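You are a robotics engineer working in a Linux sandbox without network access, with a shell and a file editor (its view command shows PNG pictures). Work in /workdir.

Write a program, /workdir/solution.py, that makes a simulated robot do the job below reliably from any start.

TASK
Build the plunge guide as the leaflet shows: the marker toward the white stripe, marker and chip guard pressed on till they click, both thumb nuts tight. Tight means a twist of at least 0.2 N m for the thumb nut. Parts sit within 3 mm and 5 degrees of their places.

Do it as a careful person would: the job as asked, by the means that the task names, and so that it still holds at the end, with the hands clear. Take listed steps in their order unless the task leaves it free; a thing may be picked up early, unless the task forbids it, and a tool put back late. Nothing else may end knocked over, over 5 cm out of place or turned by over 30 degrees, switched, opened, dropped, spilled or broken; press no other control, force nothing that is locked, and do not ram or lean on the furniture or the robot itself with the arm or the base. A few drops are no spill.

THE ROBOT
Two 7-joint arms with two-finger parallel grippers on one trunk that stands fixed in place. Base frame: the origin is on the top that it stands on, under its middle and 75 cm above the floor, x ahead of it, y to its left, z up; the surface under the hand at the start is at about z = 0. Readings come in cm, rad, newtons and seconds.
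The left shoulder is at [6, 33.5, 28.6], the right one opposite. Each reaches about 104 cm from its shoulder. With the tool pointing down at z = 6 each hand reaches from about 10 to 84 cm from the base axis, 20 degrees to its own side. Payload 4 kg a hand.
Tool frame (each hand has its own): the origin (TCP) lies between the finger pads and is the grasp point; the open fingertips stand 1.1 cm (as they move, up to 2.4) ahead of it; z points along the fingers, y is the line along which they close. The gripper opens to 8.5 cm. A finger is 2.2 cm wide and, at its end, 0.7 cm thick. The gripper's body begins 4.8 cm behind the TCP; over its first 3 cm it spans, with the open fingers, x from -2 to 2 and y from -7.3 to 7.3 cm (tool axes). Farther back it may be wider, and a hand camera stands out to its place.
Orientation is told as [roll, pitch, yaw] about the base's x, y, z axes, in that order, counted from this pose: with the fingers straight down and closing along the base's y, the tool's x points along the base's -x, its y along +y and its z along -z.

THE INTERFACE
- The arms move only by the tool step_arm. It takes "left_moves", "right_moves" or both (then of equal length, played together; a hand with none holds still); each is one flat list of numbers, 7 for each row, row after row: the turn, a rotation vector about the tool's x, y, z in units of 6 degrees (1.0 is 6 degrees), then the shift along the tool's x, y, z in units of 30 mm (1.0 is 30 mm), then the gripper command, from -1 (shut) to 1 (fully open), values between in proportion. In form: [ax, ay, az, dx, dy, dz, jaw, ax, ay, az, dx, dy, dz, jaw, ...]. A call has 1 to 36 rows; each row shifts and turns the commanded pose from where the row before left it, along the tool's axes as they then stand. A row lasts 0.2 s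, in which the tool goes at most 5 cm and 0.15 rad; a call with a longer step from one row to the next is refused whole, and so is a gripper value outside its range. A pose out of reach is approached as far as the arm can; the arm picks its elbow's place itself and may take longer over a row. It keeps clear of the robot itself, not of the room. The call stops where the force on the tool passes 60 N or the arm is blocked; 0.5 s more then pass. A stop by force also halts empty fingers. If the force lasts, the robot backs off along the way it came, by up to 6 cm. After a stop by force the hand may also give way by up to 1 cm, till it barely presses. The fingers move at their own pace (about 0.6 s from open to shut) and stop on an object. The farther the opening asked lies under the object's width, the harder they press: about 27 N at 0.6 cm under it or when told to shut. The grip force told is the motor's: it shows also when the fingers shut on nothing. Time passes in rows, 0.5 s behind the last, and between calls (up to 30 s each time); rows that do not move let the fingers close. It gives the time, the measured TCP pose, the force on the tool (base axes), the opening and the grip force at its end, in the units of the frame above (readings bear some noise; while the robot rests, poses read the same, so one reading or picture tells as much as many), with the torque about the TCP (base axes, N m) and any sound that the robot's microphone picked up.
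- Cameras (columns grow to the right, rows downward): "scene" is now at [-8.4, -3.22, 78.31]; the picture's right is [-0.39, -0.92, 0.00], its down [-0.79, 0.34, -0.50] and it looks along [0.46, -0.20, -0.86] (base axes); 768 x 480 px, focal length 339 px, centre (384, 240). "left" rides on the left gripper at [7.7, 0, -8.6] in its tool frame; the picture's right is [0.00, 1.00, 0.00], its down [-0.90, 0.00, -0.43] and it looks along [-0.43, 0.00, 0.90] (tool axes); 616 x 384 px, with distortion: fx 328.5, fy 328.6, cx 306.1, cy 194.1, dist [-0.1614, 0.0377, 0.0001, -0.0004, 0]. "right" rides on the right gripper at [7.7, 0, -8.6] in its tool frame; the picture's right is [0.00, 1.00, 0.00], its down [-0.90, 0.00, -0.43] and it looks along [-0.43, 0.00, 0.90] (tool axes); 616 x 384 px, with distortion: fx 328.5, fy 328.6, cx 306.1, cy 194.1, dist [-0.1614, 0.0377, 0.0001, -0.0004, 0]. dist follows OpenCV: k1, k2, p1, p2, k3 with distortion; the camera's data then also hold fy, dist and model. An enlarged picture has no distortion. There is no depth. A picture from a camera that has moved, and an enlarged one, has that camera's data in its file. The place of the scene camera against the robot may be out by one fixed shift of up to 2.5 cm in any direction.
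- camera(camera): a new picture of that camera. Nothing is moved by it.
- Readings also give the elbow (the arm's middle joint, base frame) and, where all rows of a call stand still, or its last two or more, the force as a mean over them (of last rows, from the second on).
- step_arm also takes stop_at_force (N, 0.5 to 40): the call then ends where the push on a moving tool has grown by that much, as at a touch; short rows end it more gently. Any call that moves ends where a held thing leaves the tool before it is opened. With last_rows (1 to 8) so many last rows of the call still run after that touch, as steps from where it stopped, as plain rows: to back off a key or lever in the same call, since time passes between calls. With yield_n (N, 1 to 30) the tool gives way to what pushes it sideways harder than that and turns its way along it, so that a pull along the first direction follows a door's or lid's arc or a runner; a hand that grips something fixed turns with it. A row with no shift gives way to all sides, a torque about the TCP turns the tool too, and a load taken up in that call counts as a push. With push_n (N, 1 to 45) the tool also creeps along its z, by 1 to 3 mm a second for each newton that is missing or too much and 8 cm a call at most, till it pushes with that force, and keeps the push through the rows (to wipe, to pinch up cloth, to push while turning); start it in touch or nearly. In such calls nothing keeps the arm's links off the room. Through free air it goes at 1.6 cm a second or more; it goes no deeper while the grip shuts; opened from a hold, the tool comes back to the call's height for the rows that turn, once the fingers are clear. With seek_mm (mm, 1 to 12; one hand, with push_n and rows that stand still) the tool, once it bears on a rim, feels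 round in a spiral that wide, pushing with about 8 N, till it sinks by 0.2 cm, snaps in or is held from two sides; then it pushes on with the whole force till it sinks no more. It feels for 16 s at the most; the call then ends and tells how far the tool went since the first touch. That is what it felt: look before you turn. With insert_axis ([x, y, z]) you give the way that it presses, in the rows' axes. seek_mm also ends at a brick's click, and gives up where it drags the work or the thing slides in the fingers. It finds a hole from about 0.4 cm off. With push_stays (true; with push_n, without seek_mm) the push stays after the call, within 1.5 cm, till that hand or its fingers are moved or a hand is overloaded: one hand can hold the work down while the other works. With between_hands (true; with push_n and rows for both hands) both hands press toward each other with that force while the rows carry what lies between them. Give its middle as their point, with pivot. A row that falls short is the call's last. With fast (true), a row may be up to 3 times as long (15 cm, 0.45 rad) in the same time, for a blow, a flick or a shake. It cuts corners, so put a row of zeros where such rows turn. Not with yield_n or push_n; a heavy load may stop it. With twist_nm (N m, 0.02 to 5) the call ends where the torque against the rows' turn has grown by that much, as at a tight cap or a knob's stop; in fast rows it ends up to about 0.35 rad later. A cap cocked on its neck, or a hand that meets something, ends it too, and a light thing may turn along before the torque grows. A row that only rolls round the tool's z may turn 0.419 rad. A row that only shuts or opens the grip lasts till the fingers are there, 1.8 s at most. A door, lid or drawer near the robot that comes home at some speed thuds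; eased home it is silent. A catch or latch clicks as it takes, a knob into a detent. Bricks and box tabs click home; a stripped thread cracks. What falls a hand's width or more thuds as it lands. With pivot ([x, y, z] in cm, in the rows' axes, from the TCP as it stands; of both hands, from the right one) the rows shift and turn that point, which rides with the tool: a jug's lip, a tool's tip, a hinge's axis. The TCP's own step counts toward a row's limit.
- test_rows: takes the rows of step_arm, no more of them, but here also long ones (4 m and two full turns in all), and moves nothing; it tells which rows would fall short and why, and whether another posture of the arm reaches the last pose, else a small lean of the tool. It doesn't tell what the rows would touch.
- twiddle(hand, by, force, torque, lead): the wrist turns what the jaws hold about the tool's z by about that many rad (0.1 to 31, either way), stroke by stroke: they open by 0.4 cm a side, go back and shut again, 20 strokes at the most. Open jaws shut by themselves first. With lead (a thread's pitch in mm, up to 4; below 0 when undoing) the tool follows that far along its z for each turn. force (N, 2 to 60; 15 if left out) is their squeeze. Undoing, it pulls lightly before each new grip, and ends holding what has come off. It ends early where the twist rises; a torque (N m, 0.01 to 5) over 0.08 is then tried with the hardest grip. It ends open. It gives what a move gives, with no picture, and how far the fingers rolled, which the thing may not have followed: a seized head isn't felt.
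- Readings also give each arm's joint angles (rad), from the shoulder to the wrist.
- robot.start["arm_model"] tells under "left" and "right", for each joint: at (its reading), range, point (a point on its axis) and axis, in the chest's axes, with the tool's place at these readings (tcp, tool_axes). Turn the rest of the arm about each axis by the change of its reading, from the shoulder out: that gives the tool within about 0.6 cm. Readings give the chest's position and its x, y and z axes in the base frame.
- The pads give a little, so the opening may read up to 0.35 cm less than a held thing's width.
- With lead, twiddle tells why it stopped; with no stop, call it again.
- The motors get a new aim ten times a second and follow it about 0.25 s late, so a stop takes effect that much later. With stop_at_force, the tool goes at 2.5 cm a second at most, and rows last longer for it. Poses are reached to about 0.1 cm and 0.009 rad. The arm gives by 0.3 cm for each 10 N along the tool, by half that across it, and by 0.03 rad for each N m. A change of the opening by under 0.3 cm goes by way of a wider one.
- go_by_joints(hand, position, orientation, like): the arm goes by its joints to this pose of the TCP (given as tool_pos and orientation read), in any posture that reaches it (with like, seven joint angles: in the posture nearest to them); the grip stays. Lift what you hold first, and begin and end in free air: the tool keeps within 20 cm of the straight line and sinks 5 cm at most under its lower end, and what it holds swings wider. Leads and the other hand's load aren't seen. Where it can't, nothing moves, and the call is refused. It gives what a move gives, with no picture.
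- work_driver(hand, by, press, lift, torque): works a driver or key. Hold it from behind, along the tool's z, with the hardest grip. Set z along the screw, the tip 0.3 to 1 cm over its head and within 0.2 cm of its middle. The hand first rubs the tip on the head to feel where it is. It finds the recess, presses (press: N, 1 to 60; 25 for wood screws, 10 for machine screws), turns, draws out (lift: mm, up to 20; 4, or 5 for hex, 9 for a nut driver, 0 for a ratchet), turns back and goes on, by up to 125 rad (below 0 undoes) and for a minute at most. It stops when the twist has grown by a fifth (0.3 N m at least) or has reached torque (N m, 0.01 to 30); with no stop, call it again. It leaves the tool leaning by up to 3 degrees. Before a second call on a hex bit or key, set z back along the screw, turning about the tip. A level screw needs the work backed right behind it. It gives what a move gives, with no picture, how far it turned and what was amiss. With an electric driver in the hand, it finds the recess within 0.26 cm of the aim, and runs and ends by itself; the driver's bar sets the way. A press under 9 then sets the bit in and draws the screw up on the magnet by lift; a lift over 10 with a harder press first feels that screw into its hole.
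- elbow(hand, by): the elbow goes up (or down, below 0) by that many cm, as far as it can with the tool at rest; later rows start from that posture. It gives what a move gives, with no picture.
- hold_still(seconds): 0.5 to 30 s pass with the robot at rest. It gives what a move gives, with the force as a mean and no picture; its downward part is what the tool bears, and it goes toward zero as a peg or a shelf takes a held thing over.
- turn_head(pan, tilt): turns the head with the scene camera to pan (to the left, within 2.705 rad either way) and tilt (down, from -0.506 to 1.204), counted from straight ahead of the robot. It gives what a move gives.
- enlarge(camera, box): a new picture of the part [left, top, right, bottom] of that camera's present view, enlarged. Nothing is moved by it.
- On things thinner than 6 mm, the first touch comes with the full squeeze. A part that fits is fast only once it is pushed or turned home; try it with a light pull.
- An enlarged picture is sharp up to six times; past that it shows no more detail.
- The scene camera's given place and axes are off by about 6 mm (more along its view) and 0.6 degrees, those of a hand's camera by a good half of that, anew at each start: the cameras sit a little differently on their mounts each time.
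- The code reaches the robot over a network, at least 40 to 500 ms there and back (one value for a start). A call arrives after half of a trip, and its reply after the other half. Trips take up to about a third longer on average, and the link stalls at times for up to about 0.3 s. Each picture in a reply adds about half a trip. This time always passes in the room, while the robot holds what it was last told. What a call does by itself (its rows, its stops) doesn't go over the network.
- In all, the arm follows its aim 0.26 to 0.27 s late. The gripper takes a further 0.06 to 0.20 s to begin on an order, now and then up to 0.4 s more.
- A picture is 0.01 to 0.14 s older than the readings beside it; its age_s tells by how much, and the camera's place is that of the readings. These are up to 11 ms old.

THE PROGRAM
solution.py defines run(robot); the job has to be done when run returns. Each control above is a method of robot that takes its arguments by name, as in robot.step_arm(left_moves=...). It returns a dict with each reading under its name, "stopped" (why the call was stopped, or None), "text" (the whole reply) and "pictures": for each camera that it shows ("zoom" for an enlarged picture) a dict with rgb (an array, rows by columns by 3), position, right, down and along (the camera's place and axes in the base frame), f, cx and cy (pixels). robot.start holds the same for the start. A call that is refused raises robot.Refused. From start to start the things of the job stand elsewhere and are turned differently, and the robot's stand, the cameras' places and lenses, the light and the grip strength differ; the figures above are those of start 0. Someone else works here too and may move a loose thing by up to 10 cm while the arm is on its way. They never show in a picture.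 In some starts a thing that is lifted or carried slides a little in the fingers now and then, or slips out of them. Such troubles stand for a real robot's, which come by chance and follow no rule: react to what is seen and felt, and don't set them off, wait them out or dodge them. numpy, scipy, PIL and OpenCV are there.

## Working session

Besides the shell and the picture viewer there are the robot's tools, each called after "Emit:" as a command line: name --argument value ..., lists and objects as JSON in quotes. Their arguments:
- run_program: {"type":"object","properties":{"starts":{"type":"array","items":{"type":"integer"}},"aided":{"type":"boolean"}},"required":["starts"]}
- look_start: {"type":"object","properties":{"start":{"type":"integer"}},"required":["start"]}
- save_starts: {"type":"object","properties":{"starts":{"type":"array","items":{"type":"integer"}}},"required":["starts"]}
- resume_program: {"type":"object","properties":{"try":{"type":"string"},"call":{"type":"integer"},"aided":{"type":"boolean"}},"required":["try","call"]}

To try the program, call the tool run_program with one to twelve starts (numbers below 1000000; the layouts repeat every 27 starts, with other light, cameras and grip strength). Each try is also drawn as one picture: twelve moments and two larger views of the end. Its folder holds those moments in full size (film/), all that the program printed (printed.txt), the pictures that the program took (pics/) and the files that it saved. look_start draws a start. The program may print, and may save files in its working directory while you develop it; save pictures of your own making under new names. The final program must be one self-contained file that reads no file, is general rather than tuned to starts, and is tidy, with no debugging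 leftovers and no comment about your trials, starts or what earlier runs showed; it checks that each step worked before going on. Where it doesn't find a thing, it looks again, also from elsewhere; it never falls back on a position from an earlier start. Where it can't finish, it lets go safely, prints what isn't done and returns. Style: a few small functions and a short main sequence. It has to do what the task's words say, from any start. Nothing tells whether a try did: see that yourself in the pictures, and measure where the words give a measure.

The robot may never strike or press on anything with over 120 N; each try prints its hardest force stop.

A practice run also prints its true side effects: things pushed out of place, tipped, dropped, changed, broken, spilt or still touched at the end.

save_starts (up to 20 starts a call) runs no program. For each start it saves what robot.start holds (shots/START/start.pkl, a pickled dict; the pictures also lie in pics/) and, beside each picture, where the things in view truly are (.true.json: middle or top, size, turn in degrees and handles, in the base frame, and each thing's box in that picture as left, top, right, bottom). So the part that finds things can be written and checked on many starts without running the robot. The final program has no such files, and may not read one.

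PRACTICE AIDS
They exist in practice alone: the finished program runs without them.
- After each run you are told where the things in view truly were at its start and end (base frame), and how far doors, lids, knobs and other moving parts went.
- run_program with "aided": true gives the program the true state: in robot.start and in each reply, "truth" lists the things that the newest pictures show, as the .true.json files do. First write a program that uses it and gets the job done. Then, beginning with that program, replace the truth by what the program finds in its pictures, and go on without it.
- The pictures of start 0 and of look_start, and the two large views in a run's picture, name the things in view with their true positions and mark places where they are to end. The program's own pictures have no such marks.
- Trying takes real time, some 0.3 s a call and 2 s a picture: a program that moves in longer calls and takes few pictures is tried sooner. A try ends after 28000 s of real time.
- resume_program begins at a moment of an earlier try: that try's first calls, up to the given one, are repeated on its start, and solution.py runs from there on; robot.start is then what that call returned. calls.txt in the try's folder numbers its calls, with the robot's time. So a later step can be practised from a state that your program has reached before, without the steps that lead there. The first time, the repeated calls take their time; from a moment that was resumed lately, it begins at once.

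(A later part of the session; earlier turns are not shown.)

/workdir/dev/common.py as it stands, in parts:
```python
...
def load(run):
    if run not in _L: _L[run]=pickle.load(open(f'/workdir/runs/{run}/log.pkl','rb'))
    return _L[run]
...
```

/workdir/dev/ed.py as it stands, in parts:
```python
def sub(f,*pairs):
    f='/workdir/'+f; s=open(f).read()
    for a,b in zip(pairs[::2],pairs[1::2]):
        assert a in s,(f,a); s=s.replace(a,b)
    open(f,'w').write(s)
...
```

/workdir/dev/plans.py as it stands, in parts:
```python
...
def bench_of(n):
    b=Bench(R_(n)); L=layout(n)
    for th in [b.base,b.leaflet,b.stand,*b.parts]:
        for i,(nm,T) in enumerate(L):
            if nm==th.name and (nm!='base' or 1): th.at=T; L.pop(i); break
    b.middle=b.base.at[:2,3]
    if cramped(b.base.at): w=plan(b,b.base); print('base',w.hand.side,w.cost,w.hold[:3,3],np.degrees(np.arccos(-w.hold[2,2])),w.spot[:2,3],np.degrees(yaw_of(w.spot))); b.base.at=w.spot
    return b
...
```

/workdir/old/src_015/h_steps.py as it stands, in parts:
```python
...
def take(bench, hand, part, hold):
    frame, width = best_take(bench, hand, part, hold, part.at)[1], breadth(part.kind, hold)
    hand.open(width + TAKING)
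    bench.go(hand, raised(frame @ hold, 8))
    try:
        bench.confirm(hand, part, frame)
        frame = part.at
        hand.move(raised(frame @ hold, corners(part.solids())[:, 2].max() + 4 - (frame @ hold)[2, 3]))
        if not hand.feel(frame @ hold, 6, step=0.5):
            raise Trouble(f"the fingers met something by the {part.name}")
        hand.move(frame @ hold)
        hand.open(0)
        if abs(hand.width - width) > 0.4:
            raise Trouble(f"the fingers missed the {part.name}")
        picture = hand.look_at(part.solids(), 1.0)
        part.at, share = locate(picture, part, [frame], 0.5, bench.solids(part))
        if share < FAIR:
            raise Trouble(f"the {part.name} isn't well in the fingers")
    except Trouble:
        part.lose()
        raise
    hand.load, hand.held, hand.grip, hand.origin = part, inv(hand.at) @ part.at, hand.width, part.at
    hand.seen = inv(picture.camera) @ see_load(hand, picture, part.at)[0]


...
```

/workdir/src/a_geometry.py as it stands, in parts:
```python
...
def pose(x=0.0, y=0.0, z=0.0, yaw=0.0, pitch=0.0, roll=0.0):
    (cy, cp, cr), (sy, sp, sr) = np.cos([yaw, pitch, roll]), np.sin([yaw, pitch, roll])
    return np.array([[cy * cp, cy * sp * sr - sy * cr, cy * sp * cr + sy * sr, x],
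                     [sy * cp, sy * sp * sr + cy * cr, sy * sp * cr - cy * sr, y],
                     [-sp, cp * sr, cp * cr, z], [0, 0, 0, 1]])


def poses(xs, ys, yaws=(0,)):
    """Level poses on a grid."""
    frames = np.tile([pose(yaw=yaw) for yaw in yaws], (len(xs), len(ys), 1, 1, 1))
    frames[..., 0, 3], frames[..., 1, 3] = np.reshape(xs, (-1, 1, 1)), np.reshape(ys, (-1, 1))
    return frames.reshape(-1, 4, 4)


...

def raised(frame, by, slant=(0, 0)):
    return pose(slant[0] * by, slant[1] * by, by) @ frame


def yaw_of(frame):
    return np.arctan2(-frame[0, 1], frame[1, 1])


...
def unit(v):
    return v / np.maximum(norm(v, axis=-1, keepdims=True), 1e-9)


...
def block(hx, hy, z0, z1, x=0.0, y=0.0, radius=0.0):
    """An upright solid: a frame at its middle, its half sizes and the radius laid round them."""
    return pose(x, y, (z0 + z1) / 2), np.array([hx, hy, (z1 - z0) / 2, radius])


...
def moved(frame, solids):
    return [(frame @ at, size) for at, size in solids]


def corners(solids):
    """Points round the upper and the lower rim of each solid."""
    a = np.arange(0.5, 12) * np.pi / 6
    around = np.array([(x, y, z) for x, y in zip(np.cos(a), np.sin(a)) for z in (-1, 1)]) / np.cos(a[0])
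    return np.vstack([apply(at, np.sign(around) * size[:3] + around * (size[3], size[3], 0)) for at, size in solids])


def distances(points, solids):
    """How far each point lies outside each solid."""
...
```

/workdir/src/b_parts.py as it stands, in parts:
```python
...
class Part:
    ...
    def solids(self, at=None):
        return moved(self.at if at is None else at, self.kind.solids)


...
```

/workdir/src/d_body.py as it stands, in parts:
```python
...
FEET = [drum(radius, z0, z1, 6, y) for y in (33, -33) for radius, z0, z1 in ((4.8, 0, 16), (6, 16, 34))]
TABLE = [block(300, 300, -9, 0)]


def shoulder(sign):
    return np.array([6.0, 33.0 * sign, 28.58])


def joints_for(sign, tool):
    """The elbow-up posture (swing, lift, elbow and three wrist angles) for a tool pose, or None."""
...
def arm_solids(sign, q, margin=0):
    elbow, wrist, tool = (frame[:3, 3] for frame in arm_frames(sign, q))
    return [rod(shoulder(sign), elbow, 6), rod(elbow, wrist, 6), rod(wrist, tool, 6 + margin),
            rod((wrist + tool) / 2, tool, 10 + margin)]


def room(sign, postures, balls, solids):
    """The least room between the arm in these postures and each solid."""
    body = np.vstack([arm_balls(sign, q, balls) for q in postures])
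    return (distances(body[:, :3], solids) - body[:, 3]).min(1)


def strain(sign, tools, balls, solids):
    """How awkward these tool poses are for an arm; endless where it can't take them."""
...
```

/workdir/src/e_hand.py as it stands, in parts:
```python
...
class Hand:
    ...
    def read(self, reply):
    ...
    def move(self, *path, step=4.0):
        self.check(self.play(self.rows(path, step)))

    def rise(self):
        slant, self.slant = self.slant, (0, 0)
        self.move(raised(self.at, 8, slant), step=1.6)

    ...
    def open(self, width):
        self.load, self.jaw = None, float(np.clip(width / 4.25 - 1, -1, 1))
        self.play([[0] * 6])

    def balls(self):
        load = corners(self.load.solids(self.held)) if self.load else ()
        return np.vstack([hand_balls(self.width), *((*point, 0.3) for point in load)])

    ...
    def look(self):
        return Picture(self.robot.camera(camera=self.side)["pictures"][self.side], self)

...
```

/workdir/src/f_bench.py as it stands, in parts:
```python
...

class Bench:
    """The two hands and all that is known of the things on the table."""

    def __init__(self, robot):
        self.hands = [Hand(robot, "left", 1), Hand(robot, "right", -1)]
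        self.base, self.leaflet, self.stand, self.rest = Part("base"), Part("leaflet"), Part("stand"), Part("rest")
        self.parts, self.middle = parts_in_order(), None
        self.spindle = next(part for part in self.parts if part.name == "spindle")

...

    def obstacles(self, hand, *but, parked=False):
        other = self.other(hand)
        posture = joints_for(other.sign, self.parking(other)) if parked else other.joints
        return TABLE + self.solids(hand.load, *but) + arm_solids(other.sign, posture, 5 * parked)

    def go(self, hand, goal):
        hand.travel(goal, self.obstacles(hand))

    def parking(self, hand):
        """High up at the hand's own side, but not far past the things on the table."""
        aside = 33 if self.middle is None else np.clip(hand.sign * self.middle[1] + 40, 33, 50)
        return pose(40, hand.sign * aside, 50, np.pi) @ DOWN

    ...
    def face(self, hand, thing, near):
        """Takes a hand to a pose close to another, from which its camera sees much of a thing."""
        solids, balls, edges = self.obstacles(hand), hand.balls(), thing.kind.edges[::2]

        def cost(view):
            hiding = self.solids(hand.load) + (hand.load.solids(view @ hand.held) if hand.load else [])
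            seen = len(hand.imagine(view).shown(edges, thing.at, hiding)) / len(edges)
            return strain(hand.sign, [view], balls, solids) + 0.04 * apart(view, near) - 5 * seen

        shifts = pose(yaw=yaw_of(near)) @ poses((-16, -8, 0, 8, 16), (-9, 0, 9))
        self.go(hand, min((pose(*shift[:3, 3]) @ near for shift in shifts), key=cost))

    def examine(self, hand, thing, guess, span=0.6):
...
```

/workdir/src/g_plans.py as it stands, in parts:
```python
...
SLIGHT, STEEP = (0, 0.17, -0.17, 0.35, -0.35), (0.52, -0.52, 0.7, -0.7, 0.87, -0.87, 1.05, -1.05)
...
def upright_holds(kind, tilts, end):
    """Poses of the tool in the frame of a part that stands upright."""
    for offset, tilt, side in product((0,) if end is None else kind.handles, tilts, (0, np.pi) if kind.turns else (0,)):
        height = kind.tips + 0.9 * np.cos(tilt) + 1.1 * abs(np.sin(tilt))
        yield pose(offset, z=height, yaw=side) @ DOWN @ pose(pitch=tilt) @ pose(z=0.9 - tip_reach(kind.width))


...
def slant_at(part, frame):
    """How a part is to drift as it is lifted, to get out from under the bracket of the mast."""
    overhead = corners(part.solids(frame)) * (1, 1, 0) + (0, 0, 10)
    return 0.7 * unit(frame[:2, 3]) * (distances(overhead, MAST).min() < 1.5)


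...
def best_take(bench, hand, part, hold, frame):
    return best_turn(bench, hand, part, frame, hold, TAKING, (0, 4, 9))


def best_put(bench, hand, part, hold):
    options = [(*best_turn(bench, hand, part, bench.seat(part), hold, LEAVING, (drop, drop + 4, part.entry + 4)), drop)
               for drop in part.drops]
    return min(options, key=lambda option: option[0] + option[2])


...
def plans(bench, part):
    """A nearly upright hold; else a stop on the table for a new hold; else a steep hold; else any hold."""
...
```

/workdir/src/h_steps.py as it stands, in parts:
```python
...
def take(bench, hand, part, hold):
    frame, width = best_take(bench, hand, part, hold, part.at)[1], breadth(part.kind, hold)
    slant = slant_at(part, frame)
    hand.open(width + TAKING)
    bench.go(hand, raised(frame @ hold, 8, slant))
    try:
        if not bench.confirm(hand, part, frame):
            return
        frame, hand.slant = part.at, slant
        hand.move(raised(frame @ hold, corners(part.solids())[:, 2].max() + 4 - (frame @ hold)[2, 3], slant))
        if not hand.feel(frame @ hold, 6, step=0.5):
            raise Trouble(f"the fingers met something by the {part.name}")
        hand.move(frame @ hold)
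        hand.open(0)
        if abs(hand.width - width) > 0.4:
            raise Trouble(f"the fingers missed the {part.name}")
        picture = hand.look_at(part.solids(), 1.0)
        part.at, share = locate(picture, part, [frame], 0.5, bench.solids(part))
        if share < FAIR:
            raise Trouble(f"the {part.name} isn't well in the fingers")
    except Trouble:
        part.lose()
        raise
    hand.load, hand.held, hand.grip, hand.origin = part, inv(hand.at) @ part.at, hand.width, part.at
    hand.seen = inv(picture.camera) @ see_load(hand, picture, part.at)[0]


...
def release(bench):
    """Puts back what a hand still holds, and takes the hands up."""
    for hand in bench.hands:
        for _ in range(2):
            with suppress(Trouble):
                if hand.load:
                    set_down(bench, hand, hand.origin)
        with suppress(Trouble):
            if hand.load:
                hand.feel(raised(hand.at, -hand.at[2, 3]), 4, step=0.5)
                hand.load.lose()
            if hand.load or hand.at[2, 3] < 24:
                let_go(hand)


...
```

```bash
cd /workdir; python3 - <<'P'
import pickle,numpy as np,re
D=pickle.load(open('runs/020_start11/log.pkl','rb'))
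for i,(name,kw,r) in enumerate(D['calls'],1):
    t=r['text']
    if 'leant' in t or 'blocked' in t or 'passed' in (r.get('stopped') or ''):
        side='left' if 'left_moves' in kw or kw.get('hand')=='left' else 'right'
        print(i,name,side,r[side+'_tool_pos'],r[side+'_orientation'],'elb',r[side+'_elbow'],np.round(r[side+'_joint angles'],2).tolist(),'| other',r[('right' if side=='left' else 'left')+'_tool_pos'])
        print('     ',(r.get('stopped') or '')[:80],[l[:150] for l in t.split('\n') if 'leant' in l])
P
python3 -c "
import json
for t in json.load(open('/workdir/shots/11/pics/000_scene.true.json')) if 0 else []: print(t)
"; ls shots/11 shots/11/pics; cat runs/020_start11/printed.txt | tail -30
```

```text
43 step_arm left [24.25, 15.44, 41.6] [-0.009, 0.187, 3.14] elb [-1.77, 39.09, 69.2] [0.62, -0.23, -0.23, 1.72, 0.09, 1.53, -0.84] | other [24.05, -50.46, 41.93]
       ['the left upper arm leant on something, up to 37 N']
67 step_arm left [23.79, -0.26, 42.56] [0.005, 0.213, -3.136] elb [9.55, 30.34, 70.57] [0.78, 0.11, -0.53, 1.4, 0.26, 1.58, -1.3] | other [24.03, -50.44, 41.99]
       ['the left upper arm leant on something, up to 38 N']
91 go_by_joints left [24.71, 13.84, 42.13] [-0.021, 0.213, 3.133] elb [0.85, 39.23, 69.91] [0.8, -0.19, -0.16, 1.68, 0.15, 1.54, -0.94] | other [24.06, -37.42, 41.92]
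      stopped (left hand): the arm was blocked (upper arm on something outside); the c ['the left upper arm leant on something, up to 25 N']
92 go_by_joints right [23.94, -53.43, 41.98] [0.003, 0.197, -3.14] elb [1.33, -26.75, 69.85] [-1.0, -0.19, 0.04, 1.68, -0.16, 1.54, 1.03] | other [24.7, 13.86, 42.14]
       ['the left upper arm leant on something, up to 13 N']
101 go_by_joints right [40.02, -50.03, 49.93] [0.002, -0.003, 3.14] elb [13.67, -37.58, 69.7] [-0.48, 0.21, -0.02, 1.0, 0.01, 1.94, 0.46] | other [24.71, 13.87, 42.14]
       ['the left upper arm leant on something, up to 16 N']
102 step_arm left [24.7, 13.83, 42.2] [-0.021, 0.215, 3.134] elb [0.63, 39.28, 69.89] [0.8, -0.19, -0.16, 1.68, 0.16, 1.55, -0.95] | other [39.97, -50.06, 49.96]
       ['the left upper arm leant on something, up to 20 N']
103 go_by_joints left [7.74, -12.04, 24.19] [0.0, -0.002, 1.499] elb [7.73, 16.78, 67.37] [1.5, 0.4, -0.04, 1.58, 0.02, 1.17, 0.1] | other [39.97, -50.04, 49.97]
       ['the left upper arm leant on something, up to 20 N']
136 step_arm left [24.05, 12.83, 41.63] [-0.004, 0.196, 3.14] elb [1.18, 39.51, 69.81] [0.86, -0.18, -0.13, 1.69, 0.14, 1.53, -0.99] | other [24.03, -50.39, 41.99]
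      stopped in row 5 (left hand): the arm was blocked (upper arm on something outsid ['the left upper arm leant on something, up to 18 N']
138 step_arm left [23.97, -0.46, 42.3] [0.0, 0.199, 3.14] elb [9.24, 29.56, 70.38] [0.97, 0.11, -0.3, 1.4, 0.22, 1.58, -1.25] | other [24.01, -50.4, 42.01]
       ['the left upper arm leant on something, up to 11 N']
188 go_by_joints right [54.12, 4.57, 40.52] [0.265, 0.536, -1.951] elb [15.92, -26.03, 69.04] [0.64, 0.3, -0.0, 1.35, -0.04, 0.9, 0.49] | other [40.05, 32.97, 50.03]
      stopped (right hand): the arm was blocked; the commanded pose is now the measure []
385 go_by_joints left [30.98, 19.25, 50.08] [-0.16, 0.211, 1.976] elb [-1.36, 38.17, 69.67] [0.54, -0.22, 0.03, 1.46, 0.0, 1.64, 0.64] | other [39.97, -50.04, 50.0]
      stopped (left hand): the arm was blocked (upper arm on something outside); the c ['the left upper arm leant on something, up to 48 N']
386 go_by_joints right [23.99, -39.45, 41.99] [-0.004, 0.203, 3.142] elb [-9.73, -25.63, 66.77] [-0.47, -0.43, 0.02, 1.83, -0.09, 1.57, 0.48] | other [31.04, 19.31, 50.04]
       ['the left upper arm leant on something, up to 43 N']
388 go_by_joints left [24.01, 4.55, 41.97] [0.002, 0.197, 3.142] elb [6.4, 33.97, 70.51] [0.95, -0.01, -0.22, 1.52, 0.18, 1.54, -1.16] | other [24.01, -39.45, 42.01]
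       ['the left upper arm leant on something, up to 32 N']
405 go_by_joints left [-1.19, 8.54, 30.72] [-0.071, 0.019, -0.763] elb [7.55, 38.93, 70.22] [1.77, -0.15, -0.01, 2.0, -0.06, 1.24, 2.13] | other [40.04, -50.0, 49.98]
      stopped (left hand): the arm was blocked (forearm on something outside); the com ['the left forearm leant on something, up to 46 N']
406 step_arm left [-1.26, 8.4, 35.28] [-0.047, 0.033, -0.761] elb [7.64, 38.94, 69.98] [1.76, -0.15, -0.02, 1.85, -0.06, 1.42, 2.13] | other [40.03, -50.0, 49.98]
      stopped in row 6 (left hand): the arm was blocked (forearm on something outside) ['the left forearm leant on something, up to 60 N']
407 step_arm left [-1.2, 8.42, 43.38] [-0.047, 0.033, -0.761] elb [7.73, 39.03, 70.52] [1.74, -0.15, -0.03, 1.59, -0.06, 1.68, 2.12] | other [40.03, -50.02, 49.98]
       ['the left forearm leant on something, up to 23 N']
408 go_by_joints left [-1.09, 8.19, 42.85] [-0.049, 0.03, -0.761] elb [7.73, 39.03, 70.52] [1.74, -0.15, -0.03, 1.61, -0.06, 1.66, 2.12] | other [40.04, -49.99, 49.98]
      stopped (left hand): the arm was blocked (forearm on something outside); the com ['the left forearm leant on something, up to 56 N']
409 step_arm left [-1.4, 8.31, 24.86] [-0.049, 0.03, -0.761] elb [7.03, 35.47, 70.3] [1.7, -0.06, -0.09, 2.13, -0.06, 1.06, 2.14] | other [40.03, -50.01, 49.98]
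       ['the left forearm leant on something, up to 21 N']
415 step_arm left [-1.58, 8.13, 36.9] [-0.049, 0.031, -0.759] elb [7.34, 39.1, 70.4] [1.69, -0.15, -0.09, 1.79, -0.07, 1.47, 2.13] | other [40.03, -50.03, 49.97]
       ['the left forearm leant on something, up to 16 N']
416 go_by_joints left [24.05, 4.6, 41.98] [-0.007, 0.197, 3.14] elb [6.41, 33.62, 70.82] [1.09, -0.01, -0.08, 1.52, 0.18, 1.55, -1.17] | other [40.03, -50.01, 49.98]
       ['the left forearm leant on something, up to 9 N']
502 go_by_joints right [41.17, -20.33, 31.66] [-0.056, -0.412, -2.765] elb [26.99, -33.71, 65.09] [-0.0, 0.53, -0.55, 1.28, 0.15, 1.8, -0.17] | other [40.04, 32.94, 49.97]
      stopped (right hand): the force on the tool passed its limit at 60 N (the readin ['the right forearm leant on something, up to 13 N']
503 step_arm right [41.16, -20.18, 34.51] [-0.056, -0.407, -2.764] elb [26.44, -33.54, 65.23] [0.0, 0.51, -0.55, 1.21, 0.14, 1.88, -0.17] | other [40.01, 33.01, 49.95]
       ['the right forearm leant on something, up to 5 N']
581 twiddle left [37.85, 20.34, 19.69] [0.01, -0.007, -0.677] elb [19.15, 38.07, 68.38] [-0.34, 0.35, -0.92, 1.98, 0.35, 0.96, 3.06] | other [40.02, -50.01, 49.99]
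      the arm was blocked (upper arm on something outside); the commanded pose is now  ['the left upper arm leant on something, up to 47 N']
582 step_arm left [37.85, 20.29, 19.75] [0.01, -0.009, -0.679] elb [18.95, 38.58, 68.57] [-0.34, 0.35, -0.93, 1.98, 0.35, 0.96, 3.06] | other [40.02, -50.0, 50.01]
       ['the left upper arm leant on something, up to 37 N']
583 step_arm left [37.74, 19.82, 20.0] [0.009, -0.009, -0.689] elb [19.02, 38.7, 68.39] [-0.34, 0.35, -0.94, 1.98, 0.35, 0.97, 3.06] | other [40.03, -49.98, 50.02]
      stopped in row 2 (left hand): the arm was blocked (upper arm on something outsid ['the left upper arm leant on something, up to 46 N']
585 step_arm left [37.73, 19.69, 20.96] [0.016, -0.009, -0.686] elb [18.61, 38.72, 68.62] [-0.36, 0.34, -0.97, 1.96, 0.35, 1.0, 3.05] | other [40.03, -49.99, 50.01]
      stopped in row 3 (left hand): the arm was blocked (upper arm on something outsid ['the left upper arm leant on something, up to 18 N']
586 go_by_joints right [24.02, -39.44, 41.98] [-0.003, 0.201, -3.14] elb [-9.71, -25.66, 66.98] [-0.48, -0.43, 0.01, 1.83, -0.09, 1.57, 0.49] | other [37.67, 19.7, 20.92]
       ['the left upper arm leant on something, up to 15 N']
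588 go_by_joints left [24.0, 4.55, 42.07] [0.0, 0.201, 3.142] elb [6.12, 33.75, 70.89] [0.81, -0.0, -0.36, 1.52, 0.18, 1.55, -1.16] | other [24.03, -39.44, 41.99]
       ['the left upper arm leant on something, up to 12 N']
616 twiddle left [29.97, 12.72, 19.65] [0.019, 0.0, -1.311] elb [24.36, 39.48, 66.13] [-0.29, 0.49, -1.37, 2.06, 0.59, 1.05, 3.08] | other [40.03, -50.02, 50.01]
      the arm was blocked (upper arm on something outside); the commanded pose is now  ['the left upper arm leant on something, up to 47 N']
617 step_arm left [29.96, 12.71, 19.65] [0.021, 0.002, -1.314] elb [24.34, 39.15, 65.73] [-0.29, 0.5, -1.37, 2.06, 0.59, 1.06, 3.08] | other [40.03, -50.0, 50.03]
       ['the left upper arm leant on something, up to 35 N']
618 step_arm left [29.77, 12.4, 20.19] [0.028, 0.0, -1.328] elb [24.26, 39.47, 65.99] [-0.29, 0.49, -1.4, 2.05, 0.59, 1.07, 3.07] | other [40.04, -49.99, 50.02]
      stopped in row 2 (left hand): the arm was blocked (upper arm on something outsid ['the left upper arm leant on something, up to 51 N']
619 step_arm left [29.76, 12.37, 20.21] [0.028, 0.0, -1.33] elb [24.26, 39.47, 65.99] [-0.29, 0.49, -1.4, 2.05, 0.59, 1.07, 3.07] | other [40.03, -50.01, 50.02]
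       ['the left upper arm leant on something, up to 15 N']
620 step_arm left [29.5, 12.16, 20.72] [0.037, 0.0, -1.342] elb [24.26, 39.68, 65.86] [-0.29, 0.49, -1.43, 2.05, 0.6, 1.09, 3.06] | other [40.04, -50.0, 50.02]
      stopped in row 2 (left hand): the arm was blocked (upper arm on something outsid ['the left upper arm leant on something, up to 56 N']
621 go_by_joints left [24.0, 4.64, 41.96] [-0.004, 0.201, 3.14] elb [5.83, 33.38, 70.75] [0.81, -0.0, -0.36, 1.52, 0.18, 1.55, -1.16] | other [40.03, -50.0, 50.03]
       ['the left upper arm leant on something, up to 14 N']
shots/11:
pics
start.pkl

shots/11/pics:
000_left.json
000_left.png
000_left.true.json
000_right.json
000_right.png
000_right.true.json
000_scene.json
000_scene.png
000_scene.true.json
trouble: the right arm stopped (right hand): the arm was blocked; the commanded pose is now the measured one
trouble: the carriage isn't where it was
trouble: the left arm stopped (left hand): the arm was blocked (upper arm on something outside); the commanded pose is now the measured one
trouble: the left arm stopped (left hand): the arm was blocked (forearm on something outside); the commanded pose is now the measured one
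trouble: the right arm stopped (right hand): the force on the tool passed its limit at 60 N (the readings are from after the stop); the commanded pose is now the measured one
trouble: the base isn't where it was
trouble: the left arm stopped in row 2 (left hand): the arm was blocked (upper arm on something outside); the commanded pose is now the measured one
trouble: the left arm stopped in row 2 (left hand): the arm was blocked (upper arm on something outside); the commanded pose is now the measured one
```

View /workdir/runs/020_start11/film.png

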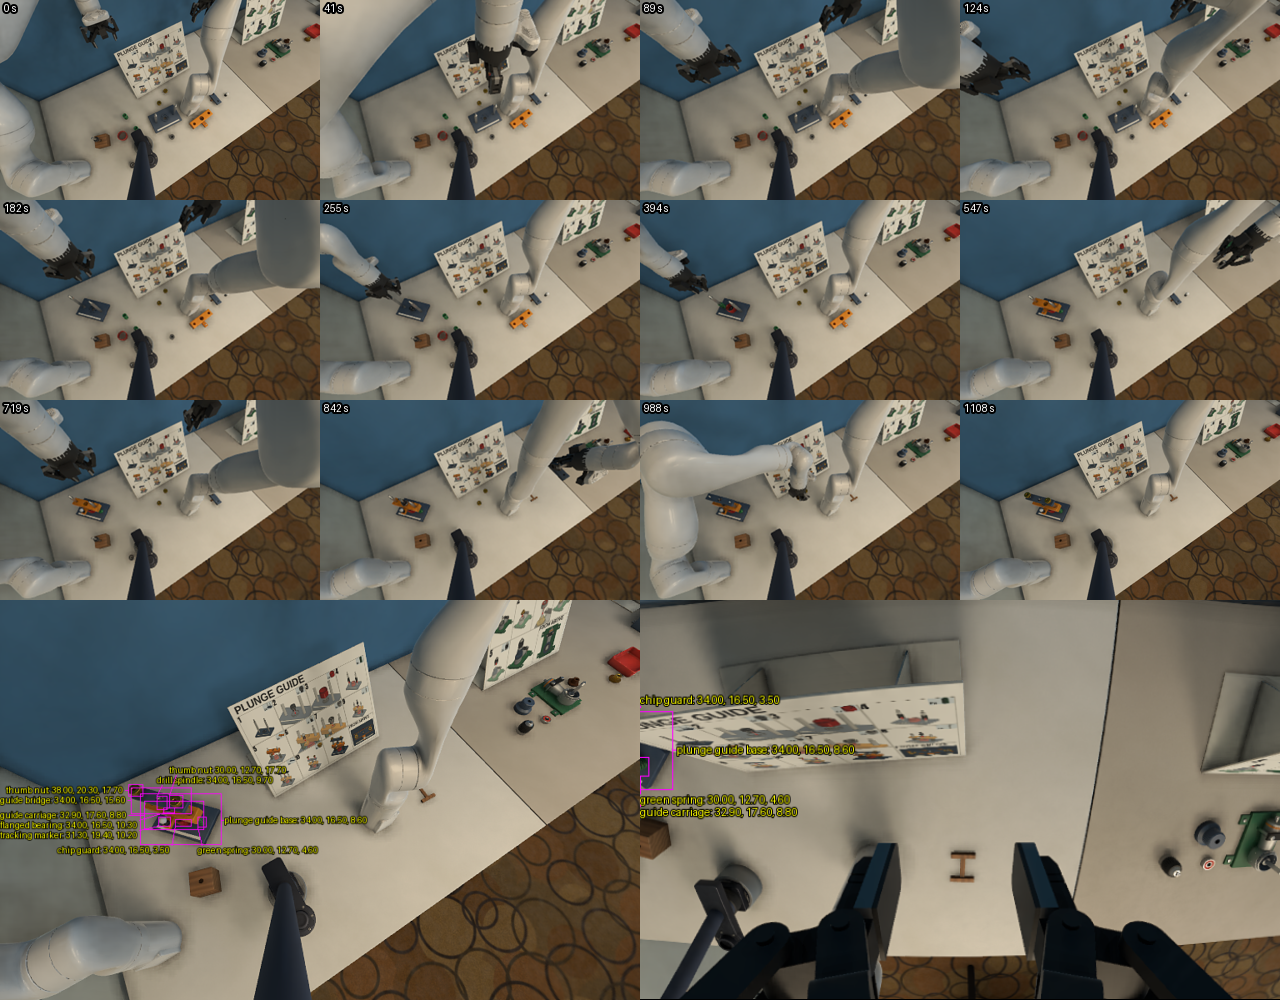

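```bash
cd /workdir; python3 - <<'P'
import pickle,numpy as np,re,glob
for f in sorted(glob.glob('runs/01[58]_start*/log.pkl')+glob.glob('runs/020_start*/log.pkl')):
    D=pickle.load(open(f,'rb')); n=0; out=[]
    for i,(name,kw,r) in enumerate(D['calls'],1):
        t=r['text']
        if ('leant' in t or 'blocked' in t) and 'start11' not in f: out.append((i,name,(r.get('stopped') or '')[:60],[l[:70] for l in t.split('\n') if 'leant' in l]))
    b=next(x['T'] for x in D['fits'] if x['name']=='base' and x['share']>0.7)
    el=np.array([r['left_elbow'] for _,_,r in D['calls'] if 'left_elbow' in r])
    print(f[5:-8],b[:2,3].round(0),'max left elbow y-by',(el[:,1].max()-b[1,3]).round(0),out[:3])
    if '018' in f:
        for i,(name,kw,r) in enumerate(D['calls']):
            if name=='twiddle' and D['calls'][i-1][0]!='twiddle':
                s=kw['hand']; j=i
                while D['calls'][j+1][0]=='twiddle': j+=1
                print('     ',s,np.round(D['calls'][i-3][2][s+'_joint angles'],1)[[2,6]],np.round(D['calls'][i-1][2][s+'_joint angles'],1)[[2,6]],[np.round(D['calls'][k][2][s+'_joint angles'],1)[[2,6]].tolist() for k in range(i,j+1)],re.findall(r'[^\n]*strokes?[^\n]*',r['text'])[:1])
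P
```

```text
015_start0 [28. -1.] max left elbow y-by 39.0 []
015_start1 [22.  1.] max left elbow y-by 39.0 []
015_start10 [24.  8.] max left elbow y-by 31.0 []
015_start12 [25.  3.] max left elbow y-by 35.0 []
015_start2 [23. -2.] max left elbow y-by 40.0 []
015_start3 [24.  8.] max left elbow y-by 30.0 []
015_start4 [21. 20.] max left elbow y-by 38.0 []
015_start5 [27. 18.] max left elbow y-by 33.0 []
015_start6 [26. 20.] max left elbow y-by 33.0 []
015_start7 [ 23. -11.] max left elbow y-by 49.0 []
015_start8 [26.  2.] max left elbow y-by 41.0 []
015_start9 [20. 20.] max left elbow y-by 29.0 []
018_start17 [27. 18.] max left elbow y-by 19.0 []
018_start18 [23. 10.] max left elbow y-by 35.0 []
      left [0.2 1.2] [0.1 2.5] [[-0.4, 2.6], [-0.6, 2.6], [-1.9, 2.2]] ['strokes: 6']
      right [-0. -0.] [ 0.3 -1.5] [[0.7, -3.1], [0.7, -3.1], [0.3, -2.7], [0.3, -1.7]] ['strokes: 6']
018_start19 [21. 19.] max left elbow y-by 36.0 []
      right [-0.   0.1] [ 0.3 -1.3] [[0.4, -2.9], [0.4, -2.9], [0.1, -1.7]] ['strokes: 6']
      right [-0.   0.5] [ 0.3 -1. ] [[0.5, -3.0], [0.4, -3.0], [-0.1, -1.2]] ['strokes: 6']
018_start20 [ 27. -10.] max left elbow y-by 48.0 []
      left [-0.   0.4] [-0.4  1.8] [[-1.5, 3.1], [-1.5, 3.1], [-0.9, 1.4]] ['strokes: 6']
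      right [-0.2  1. ] [-0.1 -0.6] [[-0.1, -2.7], [-0.1, -2.7], [-0.3, -0.7]] ['strokes: 6']
018_start21 [24. 10.] max left elbow y-by 28.0 []
018_start22 [19. 19.] max left elbow y-by 32.0 []
      right [-0.  -0.1] [ 0.3 -1.5] [[0.4, -2.9], [0.4, -2.9], [-0.1, -0.9]] ['strokes: 5']
      right [-0.  -0.1] [ 0.3 -1.5] [[0.4, -3.0], [0.4, -3.0], [0.0, -1.8]] ['strokes: 6']
018_start23 [27. 19.] max left elbow y-by 35.0 []
      right [-0.   0.5] [ 0.3 -0.9] [[0.5, -2.9], [0.4, -2.8], [-0.0, -1.1]] ['strokes: 6']
      left [-0.1  0.6] [-0.3  2.2] [[-0.7, 2.6], [-1.9, 3.1], [-1.4, 1.5]] ['strokes: 6']
018_start24 [24. 10.] max left elbow y-by 29.0 []
      left [0.1 0.9] [0.1 2.5] [[-0.4, 2.6], [-0.5, 2.6], [-0.3, -0.4]] ['strokes: 6']
      right [-0.   0.4] [ 0.3 -1.1] [[0.8, -3.1], [0.8, -3.1], [0.3, -1.8]] ['strokes: 6']
018_start25 [23. 20.] max left elbow y-by 36.0 []
      right [-0.   0.1] [ 0.3 -1.3] [[0.4, -2.9], [0.4, -2.9], [-0.2, -0.5]] ['strokes: 6']
      right [-0.   0.1] [ 0.3 -1.3] [[0.6, -3.1], [0.6, -3.1], [-0.2, -0.5]] ['strokes: 6']
018_start26 [23.  8.] max left elbow y-by 30.0 []
020_start11 [  7. -17.] max left elbow y-by 57.0 []
020_start21 [24. 10.] max left elbow y-by 27.0 []
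020_start26 [23.  8.] max left elbow y-by 30.0 []
020_start8 [26.  2.] max left elbow y-by 41.0 []
```

```bash
cd /workdir; cp -r src old/src_020; cat dev/ed.py; cat dev/plans.py; python3 - <<'P'
import sys; sys.path.insert(0,'dev')
from ed import *
sub('src/a_geometry.py','''def raised(frame, by, slant=(0, 0)):
    return pose(slant[0] * by, slant[1] * by, by) @ frame''','''CLEAR = 3.4     # this far over its hold, the fingers are clear of a part


def raised(frame, by, slant=(0, 0)):
    """A pose lifted straight up; once the fingers are clear, it may drift at a slant."""
    return pose(*np.multiply(slant, max(by - CLEAR, 0)), by) @ frame''')
sub('src/e_hand.py','self.move(raised(self.at, 8, slant), step=1.6)','self.move(raised(self.at, CLEAR), raised(self.at, 8, slant), step=1.75)')
sub('src/g_plans.py','return 0.7 * unit(frame[:2, 3])','return unit(frame[:2, 3])')
sub('src/h_steps.py','hand.move(raised(frame @ hold, corners(part.solids())[:, 2].max() + 4 - (frame @ hold)[2, 3], slant))','hand.move(raised(frame @ hold, CLEAR))')
P
```

```text
def sub(f,*pairs):
    f='/workdir/'+f; s=open(f).read()
    for a,b in zip(pairs[::2],pairs[1::2]):
        assert a in s,(f,a); s=s.replace(a,b)
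    open(f,'w').write(s)
def between(f,a,b,new):
    f='/workdir/'+f; s=open(f).read(); i=s.index(a); j=s.index(b,i+1) if b else len(s); open(f,'w').write(s[:i]+new+s[j:])
exec(open('/workdir/dev/common.py').read())
import json
class R_:
    def __init__(s,n): s.start=pickle.load(open(f'/workdir/shots/{n}/start.pkl','rb'))
def layout(n):
    d={}
    for c in('scene','left','right'):
        for t in json.load(open(f'/workdir/shots/{n}/pics/000_{c}.true.json'))['things']: d[(t['name'],tuple(np.round(t['centre'])))]=t
    for r in glob.glob('/workdir/runs/*/log.pkl'):
        k=os.path.basename(os.path.dirname(r))
        if k[:3]=='008' and int(k.split('start')[1])%27==n:
            for l in load(k):
                for t in l['truth'] or []: d[(t['name'],tuple(np.round(t['centre'])))]=t
    return [tpose(t) for t in d.values()]
def bench_of(n):
    b=Bench(R_(n)); L=layout(n)
    for th in [b.base,b.leaflet,b.stand,*b.parts]:
        for i,(nm,T) in enumerate(L):
            if nm==th.name and (nm!='base' or 1): th.at=T; L.pop(i); break
    b.middle=b.base.at[:2,3]
    if cramped(b.base.at): w=plan(b,b.base); print('base',w.hand.side,w.cost,w.hold[:3,3],np.degrees(np.arccos(-w.hold[2,2])),w.spot[:2,3],np.degrees(yaw_of(w.spot))); b.base.at=w.spot
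    return b
if __name__=='__main__':
  for n in map(int,sys.argv[1:]):
    b=bench_of(n); out=[]
    for p in b.parts:
        if p.at is None: out.append(p.name[:4]+':?')
        else:
            try:
                w=plan(b,p); o=f"{p.name[:4]}:{w.hand.side[0]}{np.degrees(np.arccos(-w.hold[2,2])):.0f}"
                if w.spot is not None: w0=w; p.at=w.spot; w=plan(b,p); o+=f"@{w0.hold[0,3]:.0f}>{p.at[0,3]:.0f},{p.at[1,3]:.0f}>{w.hand.side[0]}{np.degrees(np.arccos(-w.hold[2,2])):.0f}"
                out.append(o+f"({w.cost:.1f})")
            except Trouble: out.append(p.name[:4]+':NONE')
        b.base.kind.solids=b.base.kind.solids+p.solids(pose(*p.seat)); p.at=None
    print(n,b.base.at[:2,3],*out)
```

```bash
cd /workdir; python3 - <<'P'
import sys; sys.path.insert(0,'dev')
from ed import *
sub('src/h_steps.py','hand.move(raised(frame @ hold, CLEAR))','hand.move(raised(frame @ hold, corners(part.solids())[:, 2].max() + 4 - (frame @ hold)[2, 3]))')
sub('src/f_bench.py','''    def obstacles(self, hand, *but, parked=False):
        other = self.other(hand)
        posture = joints_for(other.sign, self.parking(other)) if parked else other.joints
        return TABLE + self.solids(hand.load, *but) + arm_solids(other.sign, posture, 5 * parked)
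''','''    def walls(self):
        """The job is laid out in a corner of the room."""
        return [] if self.middle is None else moved(pose(*self.middle), WALLS)

    def obstacles(self, hand, *but, parked=False):
        other = self.other(hand)
        posture = joints_for(other.sign, self.parking(other)) if parked else other.joints
        return TABLE + self.walls() + self.solids(hand.load, *but) + arm_solids(other.sign, posture, 5 * parked)
''',
'''        shifts = pose(yaw=yaw_of(near)) @ poses((-16, -8, 0, 8, 16), (-9, 0, 9))
        self.go(hand, min((pose(*shift[:3, 3]) @ near for shift in shifts), key=cost))
''','''        self.go(hand, min(around(near), key=cost))
''',
'''                with suppress(Trouble):
                    self.go(hand, goal)
                    pictures.append(hand.look())
''','''                solids = TABLE + self.walls() + self.solids()
                with suppress(Trouble):
                    self.go(hand, min(around(goal), key=lambda view: strain(hand.sign, [view], hand.balls(), solids) > 3))
                    pictures.append(hand.look())
''',
'''class Bench:''','''def around(view):
    """A pose of the tool and some level with it, the nearest first."""
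    shifts = pose(yaw=yaw_of(view)) @ poses((-16, -8, 0, 8, 16), (-9, 0, 9))
    return [pose(*shift) @ view for shift in sorted(shifts[:, :3, 3], key=norm)]


class Bench:''')
sub('src/d_body.py','TABLE = [block(300, 300, -9, 0)]','''TABLE = [block(300, 300, -9, 0)]
WALLS = [block(10, 300, 0, 200, x=58), block(300, 10, 0, 200, y=70)]    # from the middle of the job''')
sub('src/g_plans.py','''def best_put(bench, hand, part, hold):
''','''def best_put(bench, hand, part, hold):
    """The same for a part's place, and how high over it the part is let go. Screwing takes room for the elbow."""
    if part.name == "thumb nut" and distances(shoulder(hand.sign)[None], bench.walls()).min() < 20:
        return np.inf, None, None
''')
P
./mk.sh; (python3 dev/plans.py 11 7 20 21 26 0 1 2 3 4 5 6 8 9 > /tmp/p1 &  python3 dev/plans.py 10 12 13 14 15 16 17 18 19 22 23 24 25 > /tmp/p2; wait); cat /tmp/p1 /tmp/p2 | cut -c1-330
```

```text
1369 lines
base left 5.5993345308830005 [-5.5 -0.  13.2] 0.0 [30.  12.4] -135.0
11 [30.  12.4] dril:l0(2.6) chip:r0(1.4) spri:r40@-1>18,-8>l0(1.3) spri:r0(1.3) carr:l20@-6>16,-6>l0(0.6) mark:r0(1.4) bear:l0(3.6) spin:r0(0.0) brid:r40@1>16,2>r0(2.0) thum:NONE thum:l0@-0>20,-2>r0(2.0)
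7 [ 23.1 -10.8] dril:l0(3.7) chip:l0(1.7) spri:r0(1.3) spri:l0(1.7) carr:l10(1.8) mark:r0(1.7) bear:r0(2.8) spin:l0(0.0) brid:r0(0.3) thum:r0(2.8) thum:r0(3.2)
20 [ 26.9 -10.1] dril:l0(2.9) chip:r0(1.5) spri:r0(1.3) spri:r0(1.6) carr:l0(0.3) mark:r0(1.5) bear:r0(2.6) spin:l0(0.5) brid:l10(1.7) thum:r0(2.8) thum:r0(2.4)
21 [24.2 10.6] dril:r0(2.5) chip:r0(1.2) spri:r0(1.3) spri:l0(1.6) carr:r10@-6>16,43>r20(5.1) mark:r0(1.4) bear:r10(5.7) spin:l0(0.0) brid:l0(0.1) thum:l0(2.2) thum:l0(2.0)
26 [23.   7.7] dril:r0(2.5) chip:r0(1.2) spri:r0(1.3) spri:r0(1.3) carr:l0@-4>38,28>r0(0.0) mark:l10(2.9) bear:r20(8.3) spin:l0(0.6) brid:l0(0.1) thum:l0(2.1) thum:l0(2.0)
0 [27.4 -0.9] dril:r0(2.4) chip:r0(1.2) spri:l0(1.3) spri:r0(1.3) carr:l0(0.0) mark:l20(4.0) bear:r0(2.7) spin:l0(0.0) brid:l0(0.4) thum:l0(2.0) thum:l0(2.0)
1 [21.8  0.5] dril:r0(2.4) chip:r0(1.2) spri:r0(1.3) spri:r0(1.3) carr:l0(0.0) mark:l30@-1>36,10>l0(0.6) bear:r10(5.8) spin:l0(0.7) brid:l10(1.7) thum:l0(2.0) thum:l0(2.0)
2 [23.5 -1.7] dril:r0(2.4) chip:r0(1.2) spri:r0(1.3) spri:r0(1.3) carr:l0(0.0) mark:l0(0.6) bear:r20(7.8) spin:l0(0.4) brid:l10(1.7) thum:l0(2.0) thum:l0(2.0)
3 [23.4  8.2] dril:r0(2.4) chip:r0(1.2) spri:r0(1.3) spri:r0(1.3) carr:l0(0.2) mark:l20(4.8) bear:r20(7.6) spin:l0(0.0) brid:l0(1.4) thum:r0(2.0) thum:r0(2.0)
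4 [20.9 19.7] dril:r20@-1>26,-0>r0(2.4) chip:l10@-0>26,-0>r0(1.2) spri:r0(1.3) spri:r10(2.6) carr:r0(0.0) mark:l10(5.2) bear:l30@-1>22,-0>r0(2.5) spin:l0(0.7) brid:l0(0.8) thum:r0(2.0) thum:r0(2.0)
5 [26.5 18.1] dril:r10@-0>42,-14>r0(2.4) chip:l10@-0>44,-14>r0(1.3) spri:r0(1.3) spri:r10(2.6) carr:r0(0.1) mark:r0(0.7) bear:l10(6.6) spin:l0(0.3) brid:l0(0.4) thum:r0(2.0) thum:r0(2.0)
6 [26.  19.8] dril:r10@-0>16,-6>r0(2.9) chip:l10@-0>48,-10>r0(1.3) spri:r10(2.6) spri:r10(2.6) carr:r0(0.0) mark:l10(4.2) bear:l20(8.2) spin:l0(0.4) brid:r0(0.4) thum:r0(4.4) thum:r0(2.0)
8 [25.6  2.3] dril:r0(2.4) chip:r0(1.2) spri:r0(1.3) spri:r0(1.3) carr:l0(0.0) mark:l0(0.9) bear:r10(5.8) spin:l0(0.4) brid:r0(0.7) thum:l0(2.0) thum:l0(2.1)
9 [20.  19.5] dril:r10@-0>42,-0>r0(2.4) chip:r10@0>42,-6>r0(1.2) spri:r0(1.4) spri:r10(2.6) carr:l20(5.9) mark:r0(1.3) bear:l10(6.9) spin:l0(0.8) brid:l0(0.8) thum:r0(2.3) thum:r0(2.0)
10 [24.5  7.8] dril:r0(2.4) chip:r0(1.2) spri:r0(1.3) spri:r0(1.4) carr:l0(0.1) mark:l10(2.7) bear:r10(5.8) spin:l0(0.5) brid:r0(0.3) thum:r0(2.0) thum:l0(2.0)
12 [25.1  3.2] dril:r0(2.4) chip:r0(1.2) spri:r0(1.3) spri:r0(1.3) carr:l0(0.0) mark:l10(2.5) bear:r0(2.5) spin:l0(0.0) brid:l0(0.2) thum:l0(2.0) thum:l0(2.0)
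13 [24.2 10.8] dril:r0(2.4) chip:r0(1.8) spri:r0(1.3) spri:r20(4.0) carr:l0(0.3) mark:l0(1.5) bear:r20(7.6) spin:l0(0.7) brid:l0(0.2) thum:r0(2.5) thum:l0(2.0)
14 [20.8  4.8] dril:r0(2.4) chip:r10@-0>40,25>r0(1.2) spri:r0(1.3) spri:r0(1.3) carr:l0(0.1) mark:l10(2.4) bear:r20(7.8) spin:l0(0.6) brid:l0(0.1) thum:l0(2.1) thum:l0(2.0)
15 [25.3 10.6] dril:r0(2.4) chip:r0(1.2) spri:r0(1.3) spri:r0(1.3) carr:l10(2.8) mark:l0(2.2) bear:r10(6.0) spin:l0(0.0) brid:l0(0.1) thum:l0(4.3) thum:l0(2.0)
16 [21.9  8.7] dril:r0(2.8) chip:r10@-0>42,-21>r0(1.2) spri:r0(1.3) spri:r0(1.3) carr:l0(0.3) mark:l0(0.9) bear:? spin:l0(0.7) brid:l0(0.1) thum:r0(2.0) thum:l0(2.0)
17 [26.7 18.1] dril:r10@-0>24,0>r0(2.4) chip:r20@-0>24,-2>r0(1.2) spri:r0(1.3) spri:r10(2.6) carr:r20(7.1) mark:l0(1.4) bear:? spin:l0(0.3) brid:l0(0.4) thum:r0(2.0) thum:r0(2.0)
18 [23.   9.4] dril:r0(2.4) chip:r10@-0>22,29>r0(1.2) spri:r0(1.3) spri:r0(1.3) carr:l0(0.3) mark:l10(5.0) bear:l10(6.5) spin:l0(0.2) brid:r0(0.8) thum:r0(2.0) thum:l0(2.0)
19 [21.2 19.4] dril:r10@-0>36,19>r0(2.4) chip:r20@0>36,21>r0(1.2) spri:r0(1.3) spri:l0(2.0) carr:r0(0.0) mark:r20(4.7) bear:? spin:l0(0.7) brid:r0(0.5) thum:r0(2.2) thum:r0(2.0)
22 [19.8 19. ] dril:r20@-1>36,7>r0(2.4) chip:r10@0>36,7>r0(1.2) spri:r0(1.3) spri:l0(2.6) carr:r0(0.1) mark:r10(4.4) bear:? spin:l0(0.9) brid:r0(0.7) thum:r0(2.0) thum:r0(2.0)
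23 [26.9 19. ] dril:r20@-1>48,-1>r0(2.7) chip:r10@0>50,-3>r0(1.3) spri:r0(1.3) spri:l0(2.2) carr:r0(0.1) mark:l0(1.5) bear:? spin:l0(0.5) brid:r0(0.1) thum:r0(2.0) thum:l0(2.0)
24 [24.3 10.4] dril:r0(2.4) chip:r10@-0>42,-18>r0(1.2) spri:r0(1.3) spri:r0(1.3) carr:l0(0.3) mark:l20(5.3) bear:? spin:l0(0.4) brid:r0(0.9) thum:r0(2.0) thum:l0(2.0)
25 [22.8 19.5] dril:r0(2.4) chip:r10@0>36,-4>r0(1.2) spri:r0(1.6) spri:r10(2.6) carr:r0(0.0) mark:l10(4.4) bear:? spin:l0(0.6) brid:l0(0.7) thum:r0(2.0) thum:r0(2.0)
```

```bash
cd /workdir; cat > /tmp/t.py <<'P'
import sys; sys.argv=['x']
exec(open('/workdir/dev/plans.py').read())
b=bench_of(11)
for p in [b.leaflet,b.stand]+b.parts: print(p.name,p.at[:3,3].round(1),np.degrees(yaw_of(p.at)).round())
for p in b.parts[:-2]: b.base.kind.solids=b.base.kind.solids+p.solids(pose(*p.seat)); p.at=None
p=b.parts[-2]
for h in b.hands:
    print(h.side,[round(best_take(b,h,p,hold,p.at)[0],1) for hold in upright_holds(p.kind,SLIGHT+STEEP,None)], best_put(b,h,p,next(upright_holds(p.kind,(0,),None)))[0])
P
python3 /tmp/t.py; grep -n "plan base\|set_down.*base\|set_down\|take.*base" runs/020_start11/log.txt | head -5; grep "fit.* base" runs/020_start11/log.txt | sed -n 15,30p | cut -c1-170
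```

```text
base left 5.5993345308830005 [-5.5 -0.  13.2] 0.0 [30.  12.4] -135.0
leaflet [ 37.9 -29.9   0. ] -87.0
stand [13.2 17.7  0. ] -105.0
drill bush [ -3.8 -15.3   0. ] -118.0
chip guard [10.6  7.6  0. ] -55.0
spring [ 9.9 -0.6  0. ] -115.0
spring [19.5  1.6  0. ] -60.0
carriage [ -3.7 -35.4   0. ] -85.0
marker [  0.7 -58.9   0. ] -101.0
bearing [-5.2  9.2  0. ] -65.0
spindle [13.2 17.9  0.6] -105.0
bridge [  5.4 -50.9   1. ] -0.0
thumb nut [ 17.3 -19.6   0. ] -106.0
thumb nut [ 22.5 -27.4   0. ] -79.0
left [np.float64(1.1), np.float64(0.9), np.float64(0.9), np.float64(0.9), np.float64(0.9), np.float64(1.0), np.float64(0.9), np.float64(1.0), np.float64(0.8), np.float64(2.0), np.float64(0.8), inf, inf] inf
right [inf, inf, inf, inf, np.float64(1.5), inf, np.float64(0.9), inf, np.float64(0.8), inf, np.float64(0.8), inf, inf] inf
78:[100 122s] plan base done left 0 cost 5.6 via [30.    12.597  0.   ] cpu 0.6
90:[110 141s] take left base done w 1.41 q [-1.5  0.5 -0.1  1.8  0.   0.9  0.1] cpu 0.6
100:[118 158s] set_down left done w 2.34 q [-0.6  0.1  0.1  1.9 -0.   1.2  1.8] cpu 0.6
215:[197 310s] set_down right done w 5.82 q [ 1.4  0.3  0.   1.8 -0.   1.1  0.9] cpu 0.3
350:[306 474s] set_down left done w 4.94 q [-0.7  0.2 -0.1  2.  -0.4  1.   1.8] cpu 3.5
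[34 89s]   fit#14 base l 0.45 at [  7.22 -17.62   0.  ] p0 d [0.01 0.   0.  ] [0. 0. 0.] true-off [-0.18 -0.02  0.  ] tilt 0 yaw -0.2
[35 89s]   fit#15 base r 0.33 at [  8.61 -17.9    0.  ] p0 d [0.05 0.04 0.  ] [ 0.   0.  -0.4] true-off [ 1.21 -0.3   0.  ] tilt 0 yaw 179.6
[36 89s]   fit#16 base l 0.31 at [  8.46 -17.86   0.  ] p0 d [-0.18  0.08  0.  ] [ 0.   0.  -0.7] true-off [ 1.06 -0.26  0.  ] tilt 0 yaw -179.5
[37 89s]   fit#17 base l 0.24 at [  8.67 -16.33   0.  ] p0 d [ 0.14 -0.01  0.  ] [0.  0.  0.8] true-off [1.27 1.27 0.  ] tilt 0 yaw 176.6
[38 89s]   fit#18 base r 0.27 at [  8.71 -16.7    0.  ] p0 d [-0.15  0.02  0.  ] [ 0.   0.  -0.1] true-off [1.31 0.9  0.  ] tilt 0 yaw 180.0
[39 89s]   fit#19 base r 0.23 at [  8.67 -19.82   0.  ] p0 d [-0.02 -0.02  0.  ] [0.  0.  0.7] true-off [ 1.27 -2.22  0.  ] tilt 0 yaw -175.8
[40 89s]   fit#20 base l 0.25 at [  8.33 -19.16   0.  ] p0 d [0.05 0.05 0.  ] [0.  0.  0.5] true-off [ 0.93 -1.56  0.  ] tilt 0 yaw 179.9
[45 96s]   fit#21 base r 0.69 at [  7.34 -17.55   0.  ] p0 d [0.02 0.04 0.  ] [0. 0. 0.] true-off [-0.06  0.05  0.  ] tilt 0 yaw -0.2
[46 96s]   fit#22 base l 0.77 at [  7.2  -17.63   0.  ] p0 d [ 0.03 -0.01  0.  ] [ 0.   0.  -0.1] true-off [-0.2  -0.03  0.  ] tilt 0 yaw -0.3
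[71 109s]   fit#43 base l 0.70 at [  7.21 -17.55   0.  ] p0 d [-0.01  0.01  0.  ] [0.  0.  0.4] true-off [-0.19  0.05  0.  ] tilt 0 yaw -0.8
[72 109s]   fit#44 base r 0.69 at [  7.32 -17.56   0.  ] p0 d [-0.01  0.04  0.  ] [ 0.   0.  -0.4] true-off [-0.08  0.04  0.  ] tilt 0 yaw 0.1
[73 109s]   fit#45 base r 0.39 at [  8.54 -18.05   0.  ] p0 d [0.09 0.08 0.  ] [ 0.   0.  -1.1] true-off [ 1.14 -0.45  0.  ] tilt 0 yaw 179.0
[74 109s]   fit#46 base l 0.32 at [  8.49 -16.94   0.  ] p0 d [-0.02  0.07  0.  ] [ 0.   0.  -0.3] true-off [1.09 0.66 0.  ] tilt 0 yaw 179.8
[75 109s]   fit#47 base r 0.28 at [  8.68 -16.31   0.  ] p0 d [-0.05  0.07  0.  ] [ 0.   0.  -0.2] true-off [1.28 1.29 0.  ] tilt 0 yaw 178.7
[76 109s]   fit#48 base r 0.29 at [  8.4  -19.51   0.  ] p0 d [0.05 0.17 0.  ] [ 0.   0.  -1.3] true-off [ 1.   -1.91  0.  ] tilt 0 yaw 178.8
[77 109s]   fit#49 base l 0.24 at [  8.94 -18.56   0.  ] p0 d [-0.03 -0.    0.  ] [ 0.   0.  -0.1] true-off [ 1.54 -0.96  0.  ] tilt 0 yaw -174.1
```

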